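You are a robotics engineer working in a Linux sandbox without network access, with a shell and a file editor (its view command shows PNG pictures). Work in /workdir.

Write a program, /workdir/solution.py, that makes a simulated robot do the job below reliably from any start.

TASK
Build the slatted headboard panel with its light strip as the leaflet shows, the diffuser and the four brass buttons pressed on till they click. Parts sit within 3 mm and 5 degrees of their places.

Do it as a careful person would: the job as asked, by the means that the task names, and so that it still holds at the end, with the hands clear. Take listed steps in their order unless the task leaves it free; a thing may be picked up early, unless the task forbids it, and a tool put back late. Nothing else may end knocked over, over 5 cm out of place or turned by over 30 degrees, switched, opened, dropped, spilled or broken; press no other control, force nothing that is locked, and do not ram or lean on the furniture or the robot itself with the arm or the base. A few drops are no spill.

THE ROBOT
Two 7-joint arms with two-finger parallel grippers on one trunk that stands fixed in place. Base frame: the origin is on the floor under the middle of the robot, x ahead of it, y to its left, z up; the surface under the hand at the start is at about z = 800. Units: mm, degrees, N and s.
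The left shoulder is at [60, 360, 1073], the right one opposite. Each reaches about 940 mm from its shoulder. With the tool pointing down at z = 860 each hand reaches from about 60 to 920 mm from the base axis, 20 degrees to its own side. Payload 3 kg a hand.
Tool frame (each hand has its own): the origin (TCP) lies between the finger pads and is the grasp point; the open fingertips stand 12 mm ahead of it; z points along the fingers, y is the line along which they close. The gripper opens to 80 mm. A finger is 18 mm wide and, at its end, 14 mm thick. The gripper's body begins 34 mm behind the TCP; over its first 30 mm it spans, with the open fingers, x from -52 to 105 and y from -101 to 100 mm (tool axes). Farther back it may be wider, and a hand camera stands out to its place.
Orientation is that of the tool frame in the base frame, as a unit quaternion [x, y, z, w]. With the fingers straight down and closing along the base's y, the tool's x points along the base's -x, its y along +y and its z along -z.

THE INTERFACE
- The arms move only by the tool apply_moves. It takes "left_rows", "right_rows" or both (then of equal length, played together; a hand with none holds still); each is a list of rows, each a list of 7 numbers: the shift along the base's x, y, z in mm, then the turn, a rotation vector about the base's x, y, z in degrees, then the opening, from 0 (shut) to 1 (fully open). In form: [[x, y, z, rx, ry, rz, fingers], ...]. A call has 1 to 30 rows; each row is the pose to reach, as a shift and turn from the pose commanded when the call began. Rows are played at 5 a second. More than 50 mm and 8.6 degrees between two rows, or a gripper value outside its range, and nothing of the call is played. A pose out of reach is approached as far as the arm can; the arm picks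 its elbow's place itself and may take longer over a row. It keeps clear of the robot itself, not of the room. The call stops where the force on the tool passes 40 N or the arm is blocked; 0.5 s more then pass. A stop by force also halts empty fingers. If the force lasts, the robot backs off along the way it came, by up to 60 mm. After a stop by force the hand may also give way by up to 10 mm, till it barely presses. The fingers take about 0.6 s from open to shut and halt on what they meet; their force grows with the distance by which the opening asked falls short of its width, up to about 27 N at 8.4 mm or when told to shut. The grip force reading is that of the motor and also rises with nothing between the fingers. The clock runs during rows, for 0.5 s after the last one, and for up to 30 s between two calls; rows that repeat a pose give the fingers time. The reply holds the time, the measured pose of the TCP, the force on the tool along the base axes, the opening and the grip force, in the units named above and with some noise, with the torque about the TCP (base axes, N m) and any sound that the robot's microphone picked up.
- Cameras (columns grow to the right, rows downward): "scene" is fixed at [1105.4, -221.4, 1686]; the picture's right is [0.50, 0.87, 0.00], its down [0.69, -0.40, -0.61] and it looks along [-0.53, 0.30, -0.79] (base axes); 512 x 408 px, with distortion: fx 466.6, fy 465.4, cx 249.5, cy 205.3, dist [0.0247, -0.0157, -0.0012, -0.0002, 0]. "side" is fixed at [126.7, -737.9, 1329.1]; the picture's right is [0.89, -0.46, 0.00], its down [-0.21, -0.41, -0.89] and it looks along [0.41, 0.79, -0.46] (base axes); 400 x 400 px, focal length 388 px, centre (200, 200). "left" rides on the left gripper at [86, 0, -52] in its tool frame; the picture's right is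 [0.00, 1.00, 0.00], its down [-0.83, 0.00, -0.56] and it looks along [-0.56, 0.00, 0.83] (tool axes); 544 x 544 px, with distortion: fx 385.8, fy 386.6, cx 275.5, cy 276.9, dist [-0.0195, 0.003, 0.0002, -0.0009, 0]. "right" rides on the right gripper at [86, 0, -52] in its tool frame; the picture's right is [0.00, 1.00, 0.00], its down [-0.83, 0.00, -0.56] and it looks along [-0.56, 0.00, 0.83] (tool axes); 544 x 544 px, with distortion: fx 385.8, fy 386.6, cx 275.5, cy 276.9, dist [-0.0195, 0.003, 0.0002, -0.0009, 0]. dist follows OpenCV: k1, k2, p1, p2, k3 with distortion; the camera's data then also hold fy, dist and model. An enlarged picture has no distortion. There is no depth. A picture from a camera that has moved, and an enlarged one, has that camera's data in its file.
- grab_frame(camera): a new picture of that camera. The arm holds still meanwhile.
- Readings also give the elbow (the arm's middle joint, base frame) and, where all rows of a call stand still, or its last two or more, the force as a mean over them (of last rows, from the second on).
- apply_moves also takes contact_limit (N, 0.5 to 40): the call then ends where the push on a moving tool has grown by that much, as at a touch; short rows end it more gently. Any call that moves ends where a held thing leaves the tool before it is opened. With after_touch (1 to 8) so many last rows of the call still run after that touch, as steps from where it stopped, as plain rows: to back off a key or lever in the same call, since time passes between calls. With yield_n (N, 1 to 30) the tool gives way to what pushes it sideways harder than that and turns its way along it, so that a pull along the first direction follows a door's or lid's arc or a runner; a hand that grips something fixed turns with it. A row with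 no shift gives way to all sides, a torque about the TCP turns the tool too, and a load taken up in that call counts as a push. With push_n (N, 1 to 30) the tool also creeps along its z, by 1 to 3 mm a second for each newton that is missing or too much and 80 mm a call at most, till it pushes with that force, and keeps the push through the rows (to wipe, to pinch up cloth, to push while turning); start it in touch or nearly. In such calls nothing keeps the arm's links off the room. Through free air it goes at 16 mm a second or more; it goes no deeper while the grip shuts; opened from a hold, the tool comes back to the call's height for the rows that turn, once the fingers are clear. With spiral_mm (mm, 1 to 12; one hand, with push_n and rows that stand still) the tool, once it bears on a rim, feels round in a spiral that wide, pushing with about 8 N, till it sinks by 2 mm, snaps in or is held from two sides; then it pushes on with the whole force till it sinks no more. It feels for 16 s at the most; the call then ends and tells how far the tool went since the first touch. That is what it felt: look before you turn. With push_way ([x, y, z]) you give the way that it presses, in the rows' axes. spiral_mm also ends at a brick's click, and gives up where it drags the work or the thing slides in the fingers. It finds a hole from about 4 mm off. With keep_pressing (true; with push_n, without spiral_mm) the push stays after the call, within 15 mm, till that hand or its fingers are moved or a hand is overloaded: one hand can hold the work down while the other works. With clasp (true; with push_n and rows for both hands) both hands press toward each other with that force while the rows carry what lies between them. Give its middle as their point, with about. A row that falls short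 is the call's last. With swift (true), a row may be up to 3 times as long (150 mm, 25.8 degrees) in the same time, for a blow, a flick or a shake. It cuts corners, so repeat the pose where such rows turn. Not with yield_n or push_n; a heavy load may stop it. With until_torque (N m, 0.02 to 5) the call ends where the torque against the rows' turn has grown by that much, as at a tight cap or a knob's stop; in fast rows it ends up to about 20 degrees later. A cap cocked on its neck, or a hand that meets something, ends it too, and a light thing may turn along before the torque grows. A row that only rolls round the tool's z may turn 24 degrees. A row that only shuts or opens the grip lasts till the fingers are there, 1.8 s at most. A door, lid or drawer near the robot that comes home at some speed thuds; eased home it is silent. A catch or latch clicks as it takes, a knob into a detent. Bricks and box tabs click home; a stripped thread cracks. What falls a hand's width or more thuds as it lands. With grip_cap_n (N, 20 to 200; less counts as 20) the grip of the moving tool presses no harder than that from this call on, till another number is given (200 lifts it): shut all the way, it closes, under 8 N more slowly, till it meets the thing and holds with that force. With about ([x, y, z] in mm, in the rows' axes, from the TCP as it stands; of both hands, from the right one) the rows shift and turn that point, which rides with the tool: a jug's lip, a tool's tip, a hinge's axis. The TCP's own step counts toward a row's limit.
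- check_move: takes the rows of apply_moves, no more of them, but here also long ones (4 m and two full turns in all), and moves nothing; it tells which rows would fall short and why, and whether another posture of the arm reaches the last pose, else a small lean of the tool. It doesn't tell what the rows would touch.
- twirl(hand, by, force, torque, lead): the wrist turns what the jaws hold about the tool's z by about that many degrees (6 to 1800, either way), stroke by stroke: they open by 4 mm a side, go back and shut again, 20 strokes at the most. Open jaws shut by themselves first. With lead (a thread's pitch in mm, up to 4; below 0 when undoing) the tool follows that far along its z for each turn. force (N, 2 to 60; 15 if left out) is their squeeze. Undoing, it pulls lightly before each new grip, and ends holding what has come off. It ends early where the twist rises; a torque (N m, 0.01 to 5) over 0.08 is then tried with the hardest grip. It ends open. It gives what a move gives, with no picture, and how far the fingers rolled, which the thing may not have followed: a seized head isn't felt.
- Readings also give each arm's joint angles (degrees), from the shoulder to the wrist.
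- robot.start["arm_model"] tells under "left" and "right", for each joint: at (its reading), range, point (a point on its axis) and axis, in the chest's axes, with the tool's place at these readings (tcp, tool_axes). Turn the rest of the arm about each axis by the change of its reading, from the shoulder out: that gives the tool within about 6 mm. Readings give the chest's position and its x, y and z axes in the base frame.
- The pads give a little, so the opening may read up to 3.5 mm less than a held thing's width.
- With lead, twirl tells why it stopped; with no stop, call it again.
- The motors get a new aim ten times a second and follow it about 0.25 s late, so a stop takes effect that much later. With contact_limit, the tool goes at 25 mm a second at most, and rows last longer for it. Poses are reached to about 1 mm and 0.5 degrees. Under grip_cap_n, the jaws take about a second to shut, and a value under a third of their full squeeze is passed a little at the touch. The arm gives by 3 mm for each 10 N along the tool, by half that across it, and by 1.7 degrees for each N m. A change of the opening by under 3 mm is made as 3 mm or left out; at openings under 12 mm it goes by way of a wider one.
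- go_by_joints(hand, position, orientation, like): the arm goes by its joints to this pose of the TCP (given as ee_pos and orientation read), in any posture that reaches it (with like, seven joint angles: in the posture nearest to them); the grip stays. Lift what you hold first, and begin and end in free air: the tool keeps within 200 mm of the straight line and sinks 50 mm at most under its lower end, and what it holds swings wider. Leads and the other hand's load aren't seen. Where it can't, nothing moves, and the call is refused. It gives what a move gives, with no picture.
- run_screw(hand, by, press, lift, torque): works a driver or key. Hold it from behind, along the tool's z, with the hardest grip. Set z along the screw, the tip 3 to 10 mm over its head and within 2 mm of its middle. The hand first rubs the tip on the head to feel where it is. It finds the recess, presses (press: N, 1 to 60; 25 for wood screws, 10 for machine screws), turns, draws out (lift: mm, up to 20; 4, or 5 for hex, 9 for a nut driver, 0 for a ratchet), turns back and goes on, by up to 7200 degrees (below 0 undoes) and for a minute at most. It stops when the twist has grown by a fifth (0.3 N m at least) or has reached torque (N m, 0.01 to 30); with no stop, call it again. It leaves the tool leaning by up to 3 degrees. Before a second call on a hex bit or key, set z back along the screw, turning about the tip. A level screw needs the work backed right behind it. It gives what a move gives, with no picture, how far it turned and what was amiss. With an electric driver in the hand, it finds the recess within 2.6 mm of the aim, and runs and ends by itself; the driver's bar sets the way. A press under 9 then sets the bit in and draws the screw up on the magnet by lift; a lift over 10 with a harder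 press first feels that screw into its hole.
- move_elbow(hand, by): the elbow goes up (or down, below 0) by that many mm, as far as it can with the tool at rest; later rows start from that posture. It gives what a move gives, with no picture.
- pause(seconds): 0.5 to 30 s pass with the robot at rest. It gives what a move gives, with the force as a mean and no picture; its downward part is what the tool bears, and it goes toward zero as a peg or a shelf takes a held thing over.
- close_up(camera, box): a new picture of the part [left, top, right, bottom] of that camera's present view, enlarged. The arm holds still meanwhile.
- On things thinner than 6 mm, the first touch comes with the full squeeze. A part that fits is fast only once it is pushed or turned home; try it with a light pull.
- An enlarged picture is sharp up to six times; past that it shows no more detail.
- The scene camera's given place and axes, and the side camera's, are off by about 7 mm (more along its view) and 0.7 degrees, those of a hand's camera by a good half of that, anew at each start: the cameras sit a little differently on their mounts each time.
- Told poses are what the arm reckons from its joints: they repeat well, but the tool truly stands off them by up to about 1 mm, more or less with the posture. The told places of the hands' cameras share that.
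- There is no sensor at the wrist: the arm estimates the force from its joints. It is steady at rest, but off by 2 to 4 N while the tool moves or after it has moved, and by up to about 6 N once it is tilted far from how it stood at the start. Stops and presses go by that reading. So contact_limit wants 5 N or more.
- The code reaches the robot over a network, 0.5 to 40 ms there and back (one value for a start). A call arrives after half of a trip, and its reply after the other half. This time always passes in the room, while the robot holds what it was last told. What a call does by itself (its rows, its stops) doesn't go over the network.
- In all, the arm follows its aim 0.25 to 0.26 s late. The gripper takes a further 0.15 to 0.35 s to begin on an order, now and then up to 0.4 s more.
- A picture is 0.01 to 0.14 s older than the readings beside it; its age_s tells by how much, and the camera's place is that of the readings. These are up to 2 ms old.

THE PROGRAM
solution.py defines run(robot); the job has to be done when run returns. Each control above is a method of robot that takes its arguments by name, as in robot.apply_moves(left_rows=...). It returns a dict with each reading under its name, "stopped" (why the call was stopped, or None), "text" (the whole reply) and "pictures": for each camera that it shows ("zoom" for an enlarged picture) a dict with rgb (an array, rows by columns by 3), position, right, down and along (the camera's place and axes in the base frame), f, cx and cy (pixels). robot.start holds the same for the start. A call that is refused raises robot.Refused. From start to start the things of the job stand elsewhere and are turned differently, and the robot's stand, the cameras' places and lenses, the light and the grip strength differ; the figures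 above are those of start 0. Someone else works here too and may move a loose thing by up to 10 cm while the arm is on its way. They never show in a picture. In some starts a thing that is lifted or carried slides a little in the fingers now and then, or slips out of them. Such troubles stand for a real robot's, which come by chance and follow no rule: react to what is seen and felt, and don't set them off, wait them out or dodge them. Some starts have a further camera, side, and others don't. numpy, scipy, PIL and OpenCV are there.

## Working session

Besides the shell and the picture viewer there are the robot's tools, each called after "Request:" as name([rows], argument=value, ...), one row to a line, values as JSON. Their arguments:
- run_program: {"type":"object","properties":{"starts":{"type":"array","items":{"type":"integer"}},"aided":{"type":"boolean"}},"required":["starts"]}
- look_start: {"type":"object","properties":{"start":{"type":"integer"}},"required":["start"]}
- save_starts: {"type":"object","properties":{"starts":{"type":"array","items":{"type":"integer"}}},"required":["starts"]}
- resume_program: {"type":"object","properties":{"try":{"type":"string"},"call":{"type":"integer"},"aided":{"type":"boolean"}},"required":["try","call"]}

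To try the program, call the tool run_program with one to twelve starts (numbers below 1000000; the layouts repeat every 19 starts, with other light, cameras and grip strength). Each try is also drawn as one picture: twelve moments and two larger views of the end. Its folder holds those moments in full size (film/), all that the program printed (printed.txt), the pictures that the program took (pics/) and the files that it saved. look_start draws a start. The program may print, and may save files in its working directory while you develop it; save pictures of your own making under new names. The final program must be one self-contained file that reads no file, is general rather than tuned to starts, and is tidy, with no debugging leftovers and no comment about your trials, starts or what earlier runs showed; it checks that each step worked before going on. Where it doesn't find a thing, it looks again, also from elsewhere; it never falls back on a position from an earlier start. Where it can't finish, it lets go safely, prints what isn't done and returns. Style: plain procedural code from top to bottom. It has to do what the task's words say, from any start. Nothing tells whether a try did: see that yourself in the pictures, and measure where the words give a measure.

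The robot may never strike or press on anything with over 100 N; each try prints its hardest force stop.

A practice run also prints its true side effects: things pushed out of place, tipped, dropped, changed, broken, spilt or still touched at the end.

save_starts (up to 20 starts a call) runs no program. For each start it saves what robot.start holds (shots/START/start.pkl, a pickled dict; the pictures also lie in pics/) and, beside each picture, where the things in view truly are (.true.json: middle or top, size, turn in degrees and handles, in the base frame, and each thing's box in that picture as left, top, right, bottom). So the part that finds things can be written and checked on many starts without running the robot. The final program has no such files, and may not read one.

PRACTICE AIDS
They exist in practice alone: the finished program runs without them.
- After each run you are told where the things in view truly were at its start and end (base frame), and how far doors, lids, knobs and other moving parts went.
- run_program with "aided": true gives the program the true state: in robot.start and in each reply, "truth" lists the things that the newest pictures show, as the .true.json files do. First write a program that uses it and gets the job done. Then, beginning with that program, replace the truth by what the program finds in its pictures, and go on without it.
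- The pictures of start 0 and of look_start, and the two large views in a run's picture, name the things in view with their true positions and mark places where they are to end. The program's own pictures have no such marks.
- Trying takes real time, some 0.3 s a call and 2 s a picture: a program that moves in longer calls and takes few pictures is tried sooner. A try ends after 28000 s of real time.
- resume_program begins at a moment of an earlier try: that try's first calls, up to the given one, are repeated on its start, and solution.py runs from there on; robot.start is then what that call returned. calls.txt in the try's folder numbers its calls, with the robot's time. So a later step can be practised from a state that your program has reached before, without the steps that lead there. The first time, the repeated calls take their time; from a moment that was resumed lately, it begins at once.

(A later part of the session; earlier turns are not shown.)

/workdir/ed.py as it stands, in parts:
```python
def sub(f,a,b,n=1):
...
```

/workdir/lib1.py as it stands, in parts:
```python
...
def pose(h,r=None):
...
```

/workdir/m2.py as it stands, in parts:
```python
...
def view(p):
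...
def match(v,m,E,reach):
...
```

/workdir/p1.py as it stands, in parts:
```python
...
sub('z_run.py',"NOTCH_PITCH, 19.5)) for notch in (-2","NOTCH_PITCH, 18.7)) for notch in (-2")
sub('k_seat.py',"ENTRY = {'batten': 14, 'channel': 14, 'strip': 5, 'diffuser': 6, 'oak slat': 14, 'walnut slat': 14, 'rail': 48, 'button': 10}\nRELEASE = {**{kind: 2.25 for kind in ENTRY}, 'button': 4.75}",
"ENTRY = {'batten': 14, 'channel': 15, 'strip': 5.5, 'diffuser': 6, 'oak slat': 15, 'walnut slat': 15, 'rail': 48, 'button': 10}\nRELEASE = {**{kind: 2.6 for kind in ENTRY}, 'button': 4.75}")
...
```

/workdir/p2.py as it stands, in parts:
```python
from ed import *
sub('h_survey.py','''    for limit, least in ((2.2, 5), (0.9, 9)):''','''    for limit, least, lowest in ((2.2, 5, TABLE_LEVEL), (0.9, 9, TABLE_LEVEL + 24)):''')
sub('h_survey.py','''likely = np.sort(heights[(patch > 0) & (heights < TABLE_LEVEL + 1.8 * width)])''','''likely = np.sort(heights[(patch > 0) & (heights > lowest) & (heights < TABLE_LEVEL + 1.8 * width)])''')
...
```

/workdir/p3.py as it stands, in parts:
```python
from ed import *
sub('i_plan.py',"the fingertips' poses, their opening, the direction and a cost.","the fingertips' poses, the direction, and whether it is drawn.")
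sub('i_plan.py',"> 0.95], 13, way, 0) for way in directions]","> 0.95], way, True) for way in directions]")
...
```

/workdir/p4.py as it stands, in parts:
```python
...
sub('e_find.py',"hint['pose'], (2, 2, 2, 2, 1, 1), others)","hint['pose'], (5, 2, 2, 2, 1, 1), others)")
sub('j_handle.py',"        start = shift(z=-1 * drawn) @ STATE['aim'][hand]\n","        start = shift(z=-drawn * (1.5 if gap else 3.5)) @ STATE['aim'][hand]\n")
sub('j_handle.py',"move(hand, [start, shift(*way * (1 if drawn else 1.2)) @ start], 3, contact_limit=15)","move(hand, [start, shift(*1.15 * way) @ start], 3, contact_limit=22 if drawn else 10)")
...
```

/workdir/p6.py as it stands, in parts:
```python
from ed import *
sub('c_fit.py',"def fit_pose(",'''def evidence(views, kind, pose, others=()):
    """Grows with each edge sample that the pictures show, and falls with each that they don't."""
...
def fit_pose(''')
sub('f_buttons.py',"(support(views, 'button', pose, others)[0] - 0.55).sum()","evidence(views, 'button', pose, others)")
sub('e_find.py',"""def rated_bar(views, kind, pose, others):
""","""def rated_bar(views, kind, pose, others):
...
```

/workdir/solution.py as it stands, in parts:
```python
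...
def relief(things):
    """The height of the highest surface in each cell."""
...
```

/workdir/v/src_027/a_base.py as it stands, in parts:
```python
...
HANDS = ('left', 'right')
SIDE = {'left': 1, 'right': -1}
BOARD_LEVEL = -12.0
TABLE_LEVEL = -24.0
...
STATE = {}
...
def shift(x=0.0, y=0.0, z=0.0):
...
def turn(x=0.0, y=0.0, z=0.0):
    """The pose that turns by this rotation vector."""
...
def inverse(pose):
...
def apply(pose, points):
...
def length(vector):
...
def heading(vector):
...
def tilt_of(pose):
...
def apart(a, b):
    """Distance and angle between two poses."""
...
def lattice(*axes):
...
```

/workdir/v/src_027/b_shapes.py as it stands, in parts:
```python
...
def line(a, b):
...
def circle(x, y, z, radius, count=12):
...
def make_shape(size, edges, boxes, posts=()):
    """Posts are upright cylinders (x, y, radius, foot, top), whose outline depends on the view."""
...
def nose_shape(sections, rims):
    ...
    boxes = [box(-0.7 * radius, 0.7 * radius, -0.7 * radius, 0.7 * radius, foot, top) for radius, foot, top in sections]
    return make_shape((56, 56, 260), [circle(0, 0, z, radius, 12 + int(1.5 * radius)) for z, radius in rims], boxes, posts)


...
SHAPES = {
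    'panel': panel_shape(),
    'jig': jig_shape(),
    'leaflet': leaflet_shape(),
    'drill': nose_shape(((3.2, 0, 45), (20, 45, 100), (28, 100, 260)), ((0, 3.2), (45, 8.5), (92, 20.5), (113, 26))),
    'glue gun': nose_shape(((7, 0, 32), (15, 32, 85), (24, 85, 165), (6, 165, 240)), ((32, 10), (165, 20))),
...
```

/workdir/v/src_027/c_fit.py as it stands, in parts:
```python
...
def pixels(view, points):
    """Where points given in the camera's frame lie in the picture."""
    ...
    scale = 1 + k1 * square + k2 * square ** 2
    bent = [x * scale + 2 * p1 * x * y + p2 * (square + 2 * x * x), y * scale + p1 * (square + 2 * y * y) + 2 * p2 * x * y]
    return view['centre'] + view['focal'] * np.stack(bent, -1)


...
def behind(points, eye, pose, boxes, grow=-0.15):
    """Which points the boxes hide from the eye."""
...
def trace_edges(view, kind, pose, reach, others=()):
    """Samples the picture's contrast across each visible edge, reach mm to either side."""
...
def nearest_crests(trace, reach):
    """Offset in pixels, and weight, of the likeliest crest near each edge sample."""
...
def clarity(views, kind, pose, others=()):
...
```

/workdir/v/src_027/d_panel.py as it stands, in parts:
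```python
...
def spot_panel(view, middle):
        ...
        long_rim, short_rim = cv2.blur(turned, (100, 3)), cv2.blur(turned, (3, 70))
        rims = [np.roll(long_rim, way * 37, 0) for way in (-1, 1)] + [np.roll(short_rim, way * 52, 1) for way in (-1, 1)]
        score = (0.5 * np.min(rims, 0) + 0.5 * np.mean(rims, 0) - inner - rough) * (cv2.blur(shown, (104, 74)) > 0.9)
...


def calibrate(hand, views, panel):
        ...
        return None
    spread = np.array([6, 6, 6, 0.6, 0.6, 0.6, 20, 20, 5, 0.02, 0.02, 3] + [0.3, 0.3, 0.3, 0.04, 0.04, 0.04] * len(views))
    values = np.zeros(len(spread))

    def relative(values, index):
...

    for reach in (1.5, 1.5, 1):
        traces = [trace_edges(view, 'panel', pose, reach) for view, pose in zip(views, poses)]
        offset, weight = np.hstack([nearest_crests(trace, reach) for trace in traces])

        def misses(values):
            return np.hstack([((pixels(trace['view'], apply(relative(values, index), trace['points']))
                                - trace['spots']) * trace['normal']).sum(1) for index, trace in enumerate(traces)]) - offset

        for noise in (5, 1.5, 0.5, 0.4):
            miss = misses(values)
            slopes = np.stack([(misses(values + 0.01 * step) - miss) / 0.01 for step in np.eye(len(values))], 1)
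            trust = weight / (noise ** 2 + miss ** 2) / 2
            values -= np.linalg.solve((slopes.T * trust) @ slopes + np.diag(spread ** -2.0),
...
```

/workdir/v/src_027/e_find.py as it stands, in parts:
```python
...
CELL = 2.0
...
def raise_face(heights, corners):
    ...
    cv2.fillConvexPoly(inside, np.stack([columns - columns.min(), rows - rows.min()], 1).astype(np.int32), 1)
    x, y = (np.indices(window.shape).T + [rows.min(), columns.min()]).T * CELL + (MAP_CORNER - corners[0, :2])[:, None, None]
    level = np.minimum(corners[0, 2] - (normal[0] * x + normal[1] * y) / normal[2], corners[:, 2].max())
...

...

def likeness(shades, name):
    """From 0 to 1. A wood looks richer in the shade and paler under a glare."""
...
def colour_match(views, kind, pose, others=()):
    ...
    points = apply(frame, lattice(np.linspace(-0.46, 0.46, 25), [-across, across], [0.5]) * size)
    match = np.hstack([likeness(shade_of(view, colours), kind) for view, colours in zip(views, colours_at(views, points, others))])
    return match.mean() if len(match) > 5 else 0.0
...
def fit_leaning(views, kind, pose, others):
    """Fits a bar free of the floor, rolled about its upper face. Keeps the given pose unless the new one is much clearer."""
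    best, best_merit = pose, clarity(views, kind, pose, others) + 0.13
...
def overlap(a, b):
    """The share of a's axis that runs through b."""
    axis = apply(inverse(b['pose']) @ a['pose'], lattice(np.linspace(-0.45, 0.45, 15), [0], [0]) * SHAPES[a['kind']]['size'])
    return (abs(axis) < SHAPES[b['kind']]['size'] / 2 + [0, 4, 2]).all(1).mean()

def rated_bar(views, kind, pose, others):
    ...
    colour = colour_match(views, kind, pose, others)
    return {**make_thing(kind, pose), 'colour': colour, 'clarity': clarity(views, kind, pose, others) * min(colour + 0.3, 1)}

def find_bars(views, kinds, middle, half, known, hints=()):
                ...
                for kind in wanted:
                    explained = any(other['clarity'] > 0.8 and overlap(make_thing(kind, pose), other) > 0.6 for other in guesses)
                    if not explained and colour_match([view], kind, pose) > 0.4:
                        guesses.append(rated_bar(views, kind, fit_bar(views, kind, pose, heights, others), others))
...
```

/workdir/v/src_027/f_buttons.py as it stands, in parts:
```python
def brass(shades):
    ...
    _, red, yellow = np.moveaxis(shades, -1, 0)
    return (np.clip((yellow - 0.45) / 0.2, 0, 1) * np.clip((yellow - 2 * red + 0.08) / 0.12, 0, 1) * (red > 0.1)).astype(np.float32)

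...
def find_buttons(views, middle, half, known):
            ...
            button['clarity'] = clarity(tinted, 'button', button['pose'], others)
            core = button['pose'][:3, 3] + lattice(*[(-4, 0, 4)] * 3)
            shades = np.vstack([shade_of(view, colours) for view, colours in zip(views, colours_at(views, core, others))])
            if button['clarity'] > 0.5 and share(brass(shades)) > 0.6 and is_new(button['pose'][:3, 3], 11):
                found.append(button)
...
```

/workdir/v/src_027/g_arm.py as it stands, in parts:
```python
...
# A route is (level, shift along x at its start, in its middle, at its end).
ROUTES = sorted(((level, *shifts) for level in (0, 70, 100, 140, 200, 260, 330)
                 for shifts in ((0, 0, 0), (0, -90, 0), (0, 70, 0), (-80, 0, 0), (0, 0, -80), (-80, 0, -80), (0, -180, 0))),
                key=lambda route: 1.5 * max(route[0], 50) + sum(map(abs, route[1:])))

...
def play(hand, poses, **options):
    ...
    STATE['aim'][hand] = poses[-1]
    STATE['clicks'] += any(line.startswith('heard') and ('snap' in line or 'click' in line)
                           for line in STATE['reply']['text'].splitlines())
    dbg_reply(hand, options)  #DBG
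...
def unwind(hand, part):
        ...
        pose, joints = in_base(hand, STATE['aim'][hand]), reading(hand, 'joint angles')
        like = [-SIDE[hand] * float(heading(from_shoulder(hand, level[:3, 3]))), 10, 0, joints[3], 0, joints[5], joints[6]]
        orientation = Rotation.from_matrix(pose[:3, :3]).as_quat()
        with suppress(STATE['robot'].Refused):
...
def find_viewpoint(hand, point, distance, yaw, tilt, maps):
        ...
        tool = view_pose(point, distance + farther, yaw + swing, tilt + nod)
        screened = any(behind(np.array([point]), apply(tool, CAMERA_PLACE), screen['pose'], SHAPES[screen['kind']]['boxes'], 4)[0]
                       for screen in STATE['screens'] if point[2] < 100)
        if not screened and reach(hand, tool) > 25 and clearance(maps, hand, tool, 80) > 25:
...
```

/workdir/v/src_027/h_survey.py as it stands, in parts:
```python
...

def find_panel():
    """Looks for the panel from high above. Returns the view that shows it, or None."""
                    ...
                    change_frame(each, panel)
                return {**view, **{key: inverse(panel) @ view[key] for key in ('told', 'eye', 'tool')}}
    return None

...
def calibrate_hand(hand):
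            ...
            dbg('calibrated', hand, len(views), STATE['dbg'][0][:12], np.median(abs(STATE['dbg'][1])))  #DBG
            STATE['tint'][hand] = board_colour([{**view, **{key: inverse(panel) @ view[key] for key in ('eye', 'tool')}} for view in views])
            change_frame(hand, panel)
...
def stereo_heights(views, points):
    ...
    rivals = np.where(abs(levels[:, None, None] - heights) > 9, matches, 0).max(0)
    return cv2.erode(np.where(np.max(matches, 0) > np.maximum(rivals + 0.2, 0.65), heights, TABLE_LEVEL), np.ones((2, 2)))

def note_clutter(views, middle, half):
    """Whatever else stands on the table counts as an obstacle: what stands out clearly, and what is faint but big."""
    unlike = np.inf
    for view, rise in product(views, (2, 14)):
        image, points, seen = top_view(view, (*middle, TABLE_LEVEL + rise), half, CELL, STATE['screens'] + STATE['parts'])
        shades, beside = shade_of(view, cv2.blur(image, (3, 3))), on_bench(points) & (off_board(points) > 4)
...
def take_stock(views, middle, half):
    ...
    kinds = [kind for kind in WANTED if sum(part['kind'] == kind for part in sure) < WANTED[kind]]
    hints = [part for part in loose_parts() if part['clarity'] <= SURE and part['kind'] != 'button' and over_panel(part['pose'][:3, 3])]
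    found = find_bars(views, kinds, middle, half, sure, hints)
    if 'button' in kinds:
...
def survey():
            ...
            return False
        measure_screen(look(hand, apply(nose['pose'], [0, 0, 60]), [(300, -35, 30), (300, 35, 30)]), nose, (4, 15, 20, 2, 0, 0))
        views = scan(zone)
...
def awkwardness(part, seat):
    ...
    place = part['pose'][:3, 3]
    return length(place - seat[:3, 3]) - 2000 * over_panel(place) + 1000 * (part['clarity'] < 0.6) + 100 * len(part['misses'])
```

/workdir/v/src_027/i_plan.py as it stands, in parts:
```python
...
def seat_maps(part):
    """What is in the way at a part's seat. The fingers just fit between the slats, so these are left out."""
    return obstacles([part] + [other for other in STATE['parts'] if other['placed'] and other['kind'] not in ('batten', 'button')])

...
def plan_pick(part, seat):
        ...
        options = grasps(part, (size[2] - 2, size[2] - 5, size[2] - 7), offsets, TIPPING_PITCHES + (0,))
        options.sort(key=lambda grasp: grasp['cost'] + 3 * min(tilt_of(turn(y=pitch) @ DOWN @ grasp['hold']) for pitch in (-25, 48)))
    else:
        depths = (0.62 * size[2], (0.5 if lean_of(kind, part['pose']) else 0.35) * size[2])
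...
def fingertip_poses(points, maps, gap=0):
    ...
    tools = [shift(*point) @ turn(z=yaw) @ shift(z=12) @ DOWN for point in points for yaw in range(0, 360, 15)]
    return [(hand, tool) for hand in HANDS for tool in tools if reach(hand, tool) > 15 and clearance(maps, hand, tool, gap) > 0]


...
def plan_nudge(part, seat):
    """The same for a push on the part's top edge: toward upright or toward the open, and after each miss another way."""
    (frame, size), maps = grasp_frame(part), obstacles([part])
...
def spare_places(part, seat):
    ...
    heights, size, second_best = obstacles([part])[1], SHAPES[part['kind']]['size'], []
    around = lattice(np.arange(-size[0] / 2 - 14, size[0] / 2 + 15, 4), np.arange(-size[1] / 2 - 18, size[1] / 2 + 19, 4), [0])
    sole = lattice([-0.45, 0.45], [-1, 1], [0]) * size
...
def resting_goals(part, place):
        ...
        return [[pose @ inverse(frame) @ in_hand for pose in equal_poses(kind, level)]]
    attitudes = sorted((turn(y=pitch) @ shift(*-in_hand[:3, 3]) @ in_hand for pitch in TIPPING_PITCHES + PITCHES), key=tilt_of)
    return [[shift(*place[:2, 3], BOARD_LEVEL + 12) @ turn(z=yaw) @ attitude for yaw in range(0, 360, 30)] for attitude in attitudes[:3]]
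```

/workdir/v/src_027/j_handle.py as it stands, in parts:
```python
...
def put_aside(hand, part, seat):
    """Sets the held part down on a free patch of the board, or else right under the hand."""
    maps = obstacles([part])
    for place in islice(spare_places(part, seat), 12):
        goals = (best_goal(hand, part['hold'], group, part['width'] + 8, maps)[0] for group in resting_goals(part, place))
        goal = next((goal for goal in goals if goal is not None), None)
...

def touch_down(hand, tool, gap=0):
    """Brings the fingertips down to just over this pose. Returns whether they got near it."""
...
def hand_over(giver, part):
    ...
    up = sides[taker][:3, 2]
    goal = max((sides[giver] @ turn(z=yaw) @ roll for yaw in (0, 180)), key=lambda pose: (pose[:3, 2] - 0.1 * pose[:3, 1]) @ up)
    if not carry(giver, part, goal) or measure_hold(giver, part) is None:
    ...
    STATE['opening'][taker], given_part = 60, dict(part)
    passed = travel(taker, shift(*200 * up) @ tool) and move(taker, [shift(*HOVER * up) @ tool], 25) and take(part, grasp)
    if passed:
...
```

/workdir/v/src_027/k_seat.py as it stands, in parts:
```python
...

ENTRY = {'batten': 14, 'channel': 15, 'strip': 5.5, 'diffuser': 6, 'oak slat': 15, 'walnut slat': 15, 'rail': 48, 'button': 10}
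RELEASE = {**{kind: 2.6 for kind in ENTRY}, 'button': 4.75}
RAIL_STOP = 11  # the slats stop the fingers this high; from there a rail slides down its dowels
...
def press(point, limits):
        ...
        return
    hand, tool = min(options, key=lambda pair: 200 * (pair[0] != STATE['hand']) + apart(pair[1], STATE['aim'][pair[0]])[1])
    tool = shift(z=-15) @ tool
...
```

```bash
cd /workdir && cat > tidy1.py <<'E'
from ed import *
import re
sub('b_shapes.py',"""    return make_shape((56, 56, 260), [circle(0, 0, z, radius, 12 + int(1.5 * radius)) for z, radius in rims], boxes, posts)""",
"""    edges = [circle(0, 0, z, radius, 12 + int(1.5 * radius)) for z, radius in rims]
    return make_shape((56, 56, 260), edges, boxes, posts)""")
sub('c_fit.py',"""    bent = [x * scale + 2 * p1 * x * y + p2 * (square + 2 * x * x), y * scale + p1 * (square + 2 * y * y) + 2 * p2 * x * y]""",
"""    bent = [x * scale + 2 * p1 * x * y + p2 * (square + 2 * x * x),
            y * scale + p1 * (square + 2 * y * y) + 2 * p2 * x * y]""")
sub('d_panel.py',"""        rims = [np.roll(long_rim, way * 37, 0) for way in (-1, 1)] + [np.roll(short_rim, way * 52, 1) for way in (-1, 1)]""",
"""        rims = [np.roll(long_rim, away, 0) for away in (-37, 37)] + [np.roll(short_rim, away, 1) for away in (-52, 52)]""")
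sub('d_panel.py',"""    spread = np.array([6, 6, 6, 0.6, 0.6, 0.6, 20, 20, 5, 0.02, 0.02, 3] + [0.3, 0.3, 0.3, 0.04, 0.04, 0.04] * len(views))""",
"""    mount, place, wobble = [6, 6, 6, 0.6, 0.6, 0.6], [20, 20, 5, 0.02, 0.02, 3], [0.3, 0.3, 0.3, 0.04, 0.04, 0.04]
    spread = np.array(mount + place + wobble * len(views))""")
sub('d_panel.py',"""    for reach in (1.5, 1.5, 1):
        traces = [trace_edges(view, 'panel', pose, reach) for view, pose in zip(views, poses)]
        offset, weight = np.hstack([nearest_crests(trace, reach) for trace in traces])

        def misses(values):
            return np.hstack([((pixels(trace['view'], apply(relative(values, index), trace['points']))
                                - trace['spots']) * trace['normal']).sum(1) for index, trace in enumerate(traces)]) - offset

        for noise in (5, 1.5, 0.5, 0.4):
            miss = misses(values)
            slopes = np.stack([(misses(values + 0.01 * step) - miss) / 0.01 for step in np.eye(len(values))], 1)
""","""    def offsets(values, traces):
        moved = [pixels(trace['view'], apply(relative(values, index), trace['points'])) - trace['spots']
                 for index, trace in enumerate(traces)]
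        return (np.vstack(moved) * np.vstack([trace['normal'] for trace in traces])).sum(1)

    for reach in (1.5, 1.5, 1):
        traces = [trace_edges(view, 'panel', pose, reach) for view, pose in zip(views, poses)]
        seen, weight = np.hstack([nearest_crests(trace, reach) for trace in traces])
        for noise in (5, 1.5, 0.5, 0.4):
            now = offsets(values, traces)
            slopes = np.stack([(offsets(values + 0.01 * step, traces) - now) / 0.01 for step in np.eye(len(values))], 1)
            miss = now - seen
""")
sub('e_find.py',"""    x, y = (np.indices(window.shape).T + [rows.min(), columns.min()]).T * CELL + (MAP_CORNER - corners[0, :2])[:, None, None]""",
"""    x, y = ((np.indices(window.shape).T + [rows.min(), columns.min()]) * CELL + MAP_CORNER - corners[0, :2]).T""")
sub('e_find.py',"""    match = np.hstack([likeness(shade_of(view, colours), kind) for view, colours in zip(views, colours_at(views, points, others))])""",
"""    match = likeness(shades_at(views, points, others), kind)""")
sub('e_find.py',"""def likeness(shades, name):""","""def shades_at(views, points, others):
    return np.vstack([shade_of(view, colours) for view, colours in zip(views, colours_at(views, points, others))])


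def likeness(shades, name):""")
sub('f_buttons.py',"""            core = button['pose'][:3, 3] + lattice(*[(-4, 0, 4)] * 3)
            shades = np.vstack([shade_of(view, colours) for view, colours in zip(views, colours_at(views, core, others))])
""","""            shades = shades_at(views, button['pose'][:3, 3] + lattice(*[(-4, 0, 4)] * 3), others)
""")
sub('e_find.py',"""Keeps the given pose unless the new one is much clearer.""","""The new pose has to be much the clearer.""")
sub('e_find.py',"""    axis = apply(inverse(b['pose']) @ a['pose'], lattice(np.linspace(-0.45, 0.45, 15), [0], [0]) * SHAPES[a['kind']]['size'])
    return (abs(axis) <""","""    axis = lattice(np.linspace(-0.45, 0.45, 15), [0], [0]) * SHAPES[a['kind']]['size']
    axis = apply(inverse(b['pose']) @ a['pose'], axis)
    return (abs(axis) <""")
sub('e_find.py',"""    return {**make_thing(kind, pose), 'colour': colour, 'clarity': clarity(views, kind, pose, others) * min(colour + 0.3, 1)}""",
"""    merit = clarity(views, kind, pose, others) * min(colour + 0.3, 1)
    return {**make_thing(kind, pose), 'colour': colour, 'clarity': merit}""")
sub('e_find.py',"""                    explained = any(other['clarity'] > 0.8 and overlap(make_thing(kind, pose), other) > 0.6 for other in guesses)
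""","""                    rough = make_thing(kind, pose)
                    explained = any(other['clarity'] > 0.8 and overlap(rough, other) > 0.6 for other in guesses)
""")
sub('f_buttons.py',"""    return (np.clip((yellow - 0.45) / 0.2, 0, 1) * np.clip((yellow - 2 * red + 0.08) / 0.12, 0, 1) * (red > 0.1)).astype(np.float32)""",
"""    match = np.clip((yellow - 0.45) / 0.2, 0, 1) * np.clip((yellow - 2 * red + 0.08) / 0.12, 0, 1) * (red > 0.1)
    return match.astype(np.float32)""")
sub('g_arm.py',"""ROUTES = sorted(((level, *shifts) for level in (0, 70, 100, 140, 200, 260, 330)
                 for shifts in ((0, 0, 0), (0, -90, 0), (0, 70, 0), (-80, 0, 0), (0, 0, -80), (-80, 0, -80), (0, -180, 0))),
""","""DETOURS = ((0, 0, 0), (0, -90, 0), (0, 70, 0), (-80, 0, 0), (0, 0, -80), (-80, 0, -80), (0, -180, 0))
ROUTES = sorted(((level, *shifts) for level in (0, 70, 100, 140, 200, 260, 330) for shifts in DETOURS),
""")
sub('g_arm.py',"""        like = [-SIDE[hand] * float(heading(from_shoulder(hand, level[:3, 3]))), 10, 0, joints[3], 0, joints[5], joints[6]]
""","""        swing = -SIDE[hand] * float(heading(from_shoulder(hand, level[:3, 3])))
        like = [swing, 10, 0, joints[3], 0, joints[5], joints[6]]
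""")
sub('g_arm.py',"""        screened = any(behind(np.array([point]), apply(tool, CAMERA_PLACE), screen['pose'], SHAPES[screen['kind']]['boxes'], 4)[0]
""","""        eye = apply(tool, CAMERA_PLACE)
        screened = any(behind(np.array([point]), eye, screen['pose'], SHAPES[screen['kind']]['boxes'], 4)[0]
""")
sub('h_survey.py',"""def find_panel():""","""def in_frame(view, panel):
    return {**view, **{key: inverse(panel) @ view[key] for key in ('told', 'eye', 'tool')}}


def find_panel():""")
sub('h_survey.py',"""                return {**view, **{key: inverse(panel) @ view[key] for key in ('told', 'eye', 'tool')}}
    return None""","""                return in_frame(view, panel)
    return None""")
sub('h_survey.py',"""board_colour([{**view, **{key: inverse(panel) @ view[key] for key in ('eye', 'tool')}} for view in views])""","""board_colour([in_frame(view, panel) for view in views])""")
sub('h_survey.py',"""    return cv2.erode(np.where(np.max(matches, 0) > np.maximum(rivals + 0.2, 0.65), heights, TABLE_LEVEL), np.ones((2, 2)))""",
"""    distinct = np.max(matches, 0) > np.maximum(rivals + 0.2, 0.65)
    return cv2.erode(np.where(distinct, heights, TABLE_LEVEL), np.ones((2, 2)))""")
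sub('h_survey.py',"""    unlike = np.inf
""","""    unlike, known = np.inf, STATE['screens'] + STATE['parts']
""")
sub('h_survey.py',"""half, CELL, STATE['screens'] + STATE['parts'])""","""half, CELL, known)""")
sub('h_survey.py',"""    hints = [part for part in loose_parts() if part['clarity'] <= SURE and part['kind'] != 'button' and over_panel(part['pose'][:3, 3])]""",
"""    hints = [part for part in loose_parts()
             if part['clarity'] <= SURE and part['kind'] != 'button' and over_panel(part['pose'][:3, 3])]""")
sub('h_survey.py',"""        measure_screen(look(hand, apply(nose['pose'], [0, 0, 60]), [(300, -35, 30), (300, 35, 30)]), nose, (4, 15, 20, 2, 0, 0))""",
"""        views = look(hand, apply(nose['pose'], [0, 0, 60]), [(300, -35, 30), (300, 35, 30)])
        measure_screen(views, nose, (4, 15, 20, 2, 0, 0))""")
sub('h_survey.py',"""    return length(place - seat[:3, 3]) - 2000 * over_panel(place) + 1000 * (part['clarity'] < 0.6) + 100 * len(part['misses'])""",
"""    return (length(place - seat[:3, 3]) - 2000 * over_panel(place)
            + 1000 * (part['clarity'] < 0.6) + 100 * len(part['misses']))""")
sub('i_plan.py',"""    return obstacles([part] + [other for other in STATE['parts'] if other['placed'] and other['kind'] not in ('batten', 'button')])""",
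"""    placed = [other for other in STATE['parts'] if other['placed']]
    return obstacles([part] + [other for other in placed if other['kind'] not in ('batten', 'button')])""")
sub('i_plan.py',"""        options.sort(key=lambda grasp: grasp['cost'] + 3 * min(tilt_of(turn(y=pitch) @ DOWN @ grasp['hold']) for pitch in (-25, 48)))""",
"""        options.sort(key=lambda grasp: grasp['cost']
                     + 3 * min(tilt_of(turn(y=pitch) @ DOWN @ grasp['hold']) for pitch in (-25, 48)))""")
sub('i_plan.py',"""    return [(hand, tool) for hand in HANDS for tool in tools if reach(hand, tool) > 15 and clearance(maps, hand, tool, gap) > 0]""",
"""    return [(hand, tool) for hand in HANDS for tool in tools
            if reach(hand, tool) > 15 and clearance(maps, hand, tool, gap) > 0]""")
sub('i_plan.py',"""toward upright or toward the open, and after each miss another way.""","""toward upright or the open, and after each miss another way.""")
sub('i_plan.py',"""    around = lattice(np.arange(-size[0] / 2 - 14, size[0] / 2 + 15, 4), np.arange(-size[1] / 2 - 18, size[1] / 2 + 19, 4), [0])""",
"""    around = lattice(*[np.arange(-half, half + 1, 4) for half in size[:2] / 2 + [14, 18]], [0])""")
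sub('i_plan.py',"""    attitudes = sorted((turn(y=pitch) @ shift(*-in_hand[:3, 3]) @ in_hand for pitch in TIPPING_PITCHES + PITCHES), key=tilt_of)
    return [[shift(*place[:2, 3], BOARD_LEVEL + 12) @ turn(z=yaw) @ attitude for yaw in range(0, 360, 30)] for attitude in attitudes[:3]]""",
"""    spot, centred = shift(*place[:2, 3], BOARD_LEVEL + 12), shift(*-in_hand[:3, 3]) @ in_hand
    attitudes = sorted((turn(y=pitch) @ centred for pitch in TIPPING_PITCHES + PITCHES), key=tilt_of)
    return [[spot @ turn(z=yaw) @ attitude for yaw in range(0, 360, 30)] for attitude in attitudes[:3]]""")
sub('j_handle.py',"""    maps = obstacles([part])
    for place in islice(spare_places(part, seat), 12):
        goals = (best_goal(hand, part['hold'], group, part['width'] + 8, maps)[0] for group in resting_goals(part, place))""",
"""    maps, width = obstacles([part]), part['width'] + 8
    for place in islice(spare_places(part, seat), 12):
        goals = (best_goal(hand, part['hold'], group, width, maps)[0] for group in resting_goals(part, place))""")
sub('j_handle.py',"""    goal = max((sides[giver] @ turn(z=yaw) @ roll for yaw in (0, 180)), key=lambda pose: (pose[:3, 2] - 0.1 * pose[:3, 1]) @ up)""",
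"""    goals = [sides[giver] @ turn(z=yaw) @ roll for yaw in (0, 180)]
    goal = max(goals, key=lambda pose: (pose[:3, 2] - 0.1 * pose[:3, 1]) @ up)""")
sub('j_handle.py',"""    passed = travel(taker, shift(*200 * up) @ tool) and move(taker, [shift(*HOVER * up) @ tool], 25) and take(part, grasp)""",
"""    near = travel(taker, shift(*200 * up) @ tool) and move(taker, [shift(*HOVER * up) @ tool], 25)
    passed = near and take(part, grasp)""")
sub('k_seat.py',"""ENTRY = {'batten': 14, 'channel': 15, 'strip': 5.5, 'diffuser': 6, 'oak slat': 15, 'walnut slat': 15, 'rail': 48, 'button': 10}""",
"""ENTRY = {'batten': 14, 'channel': 15, 'strip': 5.5, 'diffuser': 6,
         'oak slat': 15, 'walnut slat': 15, 'rail': 48, 'button': 10}""")
sub('k_seat.py',"""    hand, tool = min(options, key=lambda pair: 200 * (pair[0] != STATE['hand']) + apart(pair[1], STATE['aim'][pair[0]])[1])""",
"""    costs = [200 * (hand != STATE['hand']) + apart(tool, STATE['aim'][hand])[1] for hand, tool in options]
    hand, tool = options[np.argmin(costs)]""")
# names that shadow functions
for f in ('c_fit.py','d_panel.py'):
    s=open('src/'+f).read(); s=re.sub(r'\breaches\b','bands',s); s=re.sub(r'\breach\b','band',s); open('src/'+f,'w').write(s)
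sub('g_arm.py',"""any(line.startswith('heard') and ('snap' in line or 'click' in line)
                           for line in""","""any(news.startswith('heard') and ('snap' in news or 'click' in news)
                           for news in""")
s=open('src/i_plan.py').read(); s=re.sub(r'\bplay\b','leeway',s); open('src/i_plan.py','w').write(s)
s=open('src/j_handle.py').read(); s=re.sub(r'\bplay\b','leeway',s)
i=s.index('def touch_down'); s=re.sub(r'\bslide\b(?! and nod)','creep',s[:i])+s[i:]; open('src/j_handle.py','w').write(s)
E
python tidy1.py && for f in src/*.py; do awk -v f=$f 'length($0)>120 && $0 !~ /#DBG$/ {print f":"NR": "length($0)": "$0}' $f; done; python build.py final && python unused.py; diff -r v/src_027 src | grep -n "band\|leeway\|creep"; grep -n "'play'\|play\b" x_*.py t3*.py | head
```

```text
unused top ['run']
17:> def trace_edges(view, kind, pose, band, others=()):
18:>     """Samples the picture's contrast across each visible edge, band mm to either side."""
22:>     half = int(2 * min(max(band * np.median(scale), 2), 70)) + 4
26:> def nearest_crests(trace, band):
30:>     width = np.maximum(0.6 * band * trace['scale'], 1.0)[:, None]
35:> def traces_of(views, kind, pose, band, others):
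36:>     traces = [trace_edges(view, kind, pose, band, others) for view in views]
40:> def polish_pose(views, kind, pose, spread, others=(), bands=(2, 1.2, 0.8)):
45:>     for band in bands:
46:>         traces = traces_of(views, kind, pose, band, others)
50:>         offset, weight = np.hstack([nearest_crests(trace, band) for trace in traces])
54:>         noise = np.hstack([np.maximum(0.2 * band * trace['scale'], 0.4) for trace in traces])
80:>     for band in (1.5, 1.5, 1):
81:>         traces = [trace_edges(view, 'panel', pose, band) for view, pose in zip(views, poses)]
82:>         seen, weight = np.hstack([nearest_crests(trace, band) for trace in traces])
205:>             rooms = [(min(clearance(maps, hand, tool, size[1] + leeway), 2), leeway) for leeway in (16, 9, 4)]
206:>             room, leeway = max(rooms, key=lambda pair: pair[0] + pair[1] / 40)
207:>             cost = (12 * (2 - room) + (16 - leeway) / 2 + 2 * offsets.index(offset) + 8 * depths.index(depth)
211:>                 found.append({'hand': hand, 'tool': tool, 'up': np.array([0, 0, 1]), 'width': size[1], 'leeway': leeway,
246:> def hold_spread(part, hold, creep, nod, slack):
250:>     spread = np.r_[creep * (1 - across) + slack * across, nod * across + slack * (1 - across)]
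255:> def let_go(hand, part, leeway, way=(0, 0, 1)):
256:>     set_fingers(hand, part.pop('width') + leeway)
260:>     dbg('pick', kind, hand, 'cost', grasp['cost'], 'leeway', grasp['leeway'], 'hold', grasp['hold'][:3, 3], 'pitch', tilt_of(DOWN @ grasp['hold']), 'fix', (inverse(part['pose']) @ pose)[:3, 3], apart(pose, part['pose'])[1], 'support', values.mean(), len(values))  #DBG
264:>     set_fingers(hand, width + grasp['leeway'])
268:>         set_fingers(hand, width + grasp['leeway'])
273:>     for creep, nod in ((1.2, 1), (3, 2)) if kind == 'button' else ((1.2, 1), (5, 5), (9, 10), (20, 2)):
274:>         trial = search_pose(views, kind, part['pose'], hold_spread(part, part['hold'], creep, nod, 0.3))
278:>     dbg('  hold change', (inverse(part['pose']) @ pose)[:3, 3], turn_vector(inverse(part['pose']) @ pose), 'merit', best - 0.05, creep)  #DBG
295:>     grasp = {'hand': taker, 'up': up, 'width': size[1], 'leeway': 18, 'hold': inverse(tool) @ part['pose'], 'cost': 0}
x_drop.py:13:                play(hand, poses[first:min(first + 30, n - 2)])
x_drop.py:16:                play(hand, (poses[max(n - 2, 0):n + 1] + [poses[min(n, len(poses) - 1)]] * 2))
t39.py:13:    print(run,part['pose'][:3,3],'lean',lean_of(kind,part['pose']),grasp_frame(part)[1],g and (g['hand'],round(g['cost']),g['play'],g['hold'][:3,3],round(tilt_of(DOWN@g['hold'])),round(tilt_of(DOWN@g['tool']))),round(time.time()-t,1))
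```

```bash
cd /workdir && python build.py && python - <<'E'
import importlib.util,numpy as np
sp=importlib.util.spec_from_file_location('s','solution.py'); s=importlib.util.module_from_spec(sp); sp.loader.exec_module(s)
ns={}; exec(''.join(open(f).read() for f in sorted(__import__('glob').glob('v/src_027/*.py'))),ns)
T=[s.make_thing('rail',s.shift(10,20,5)@s.turn(10,20,30)),s.make_thing('jig',np.eye(4))]
print(abs(s.relief(T)-ns['relief'](T)).max())
E
```

```text
0.0
```

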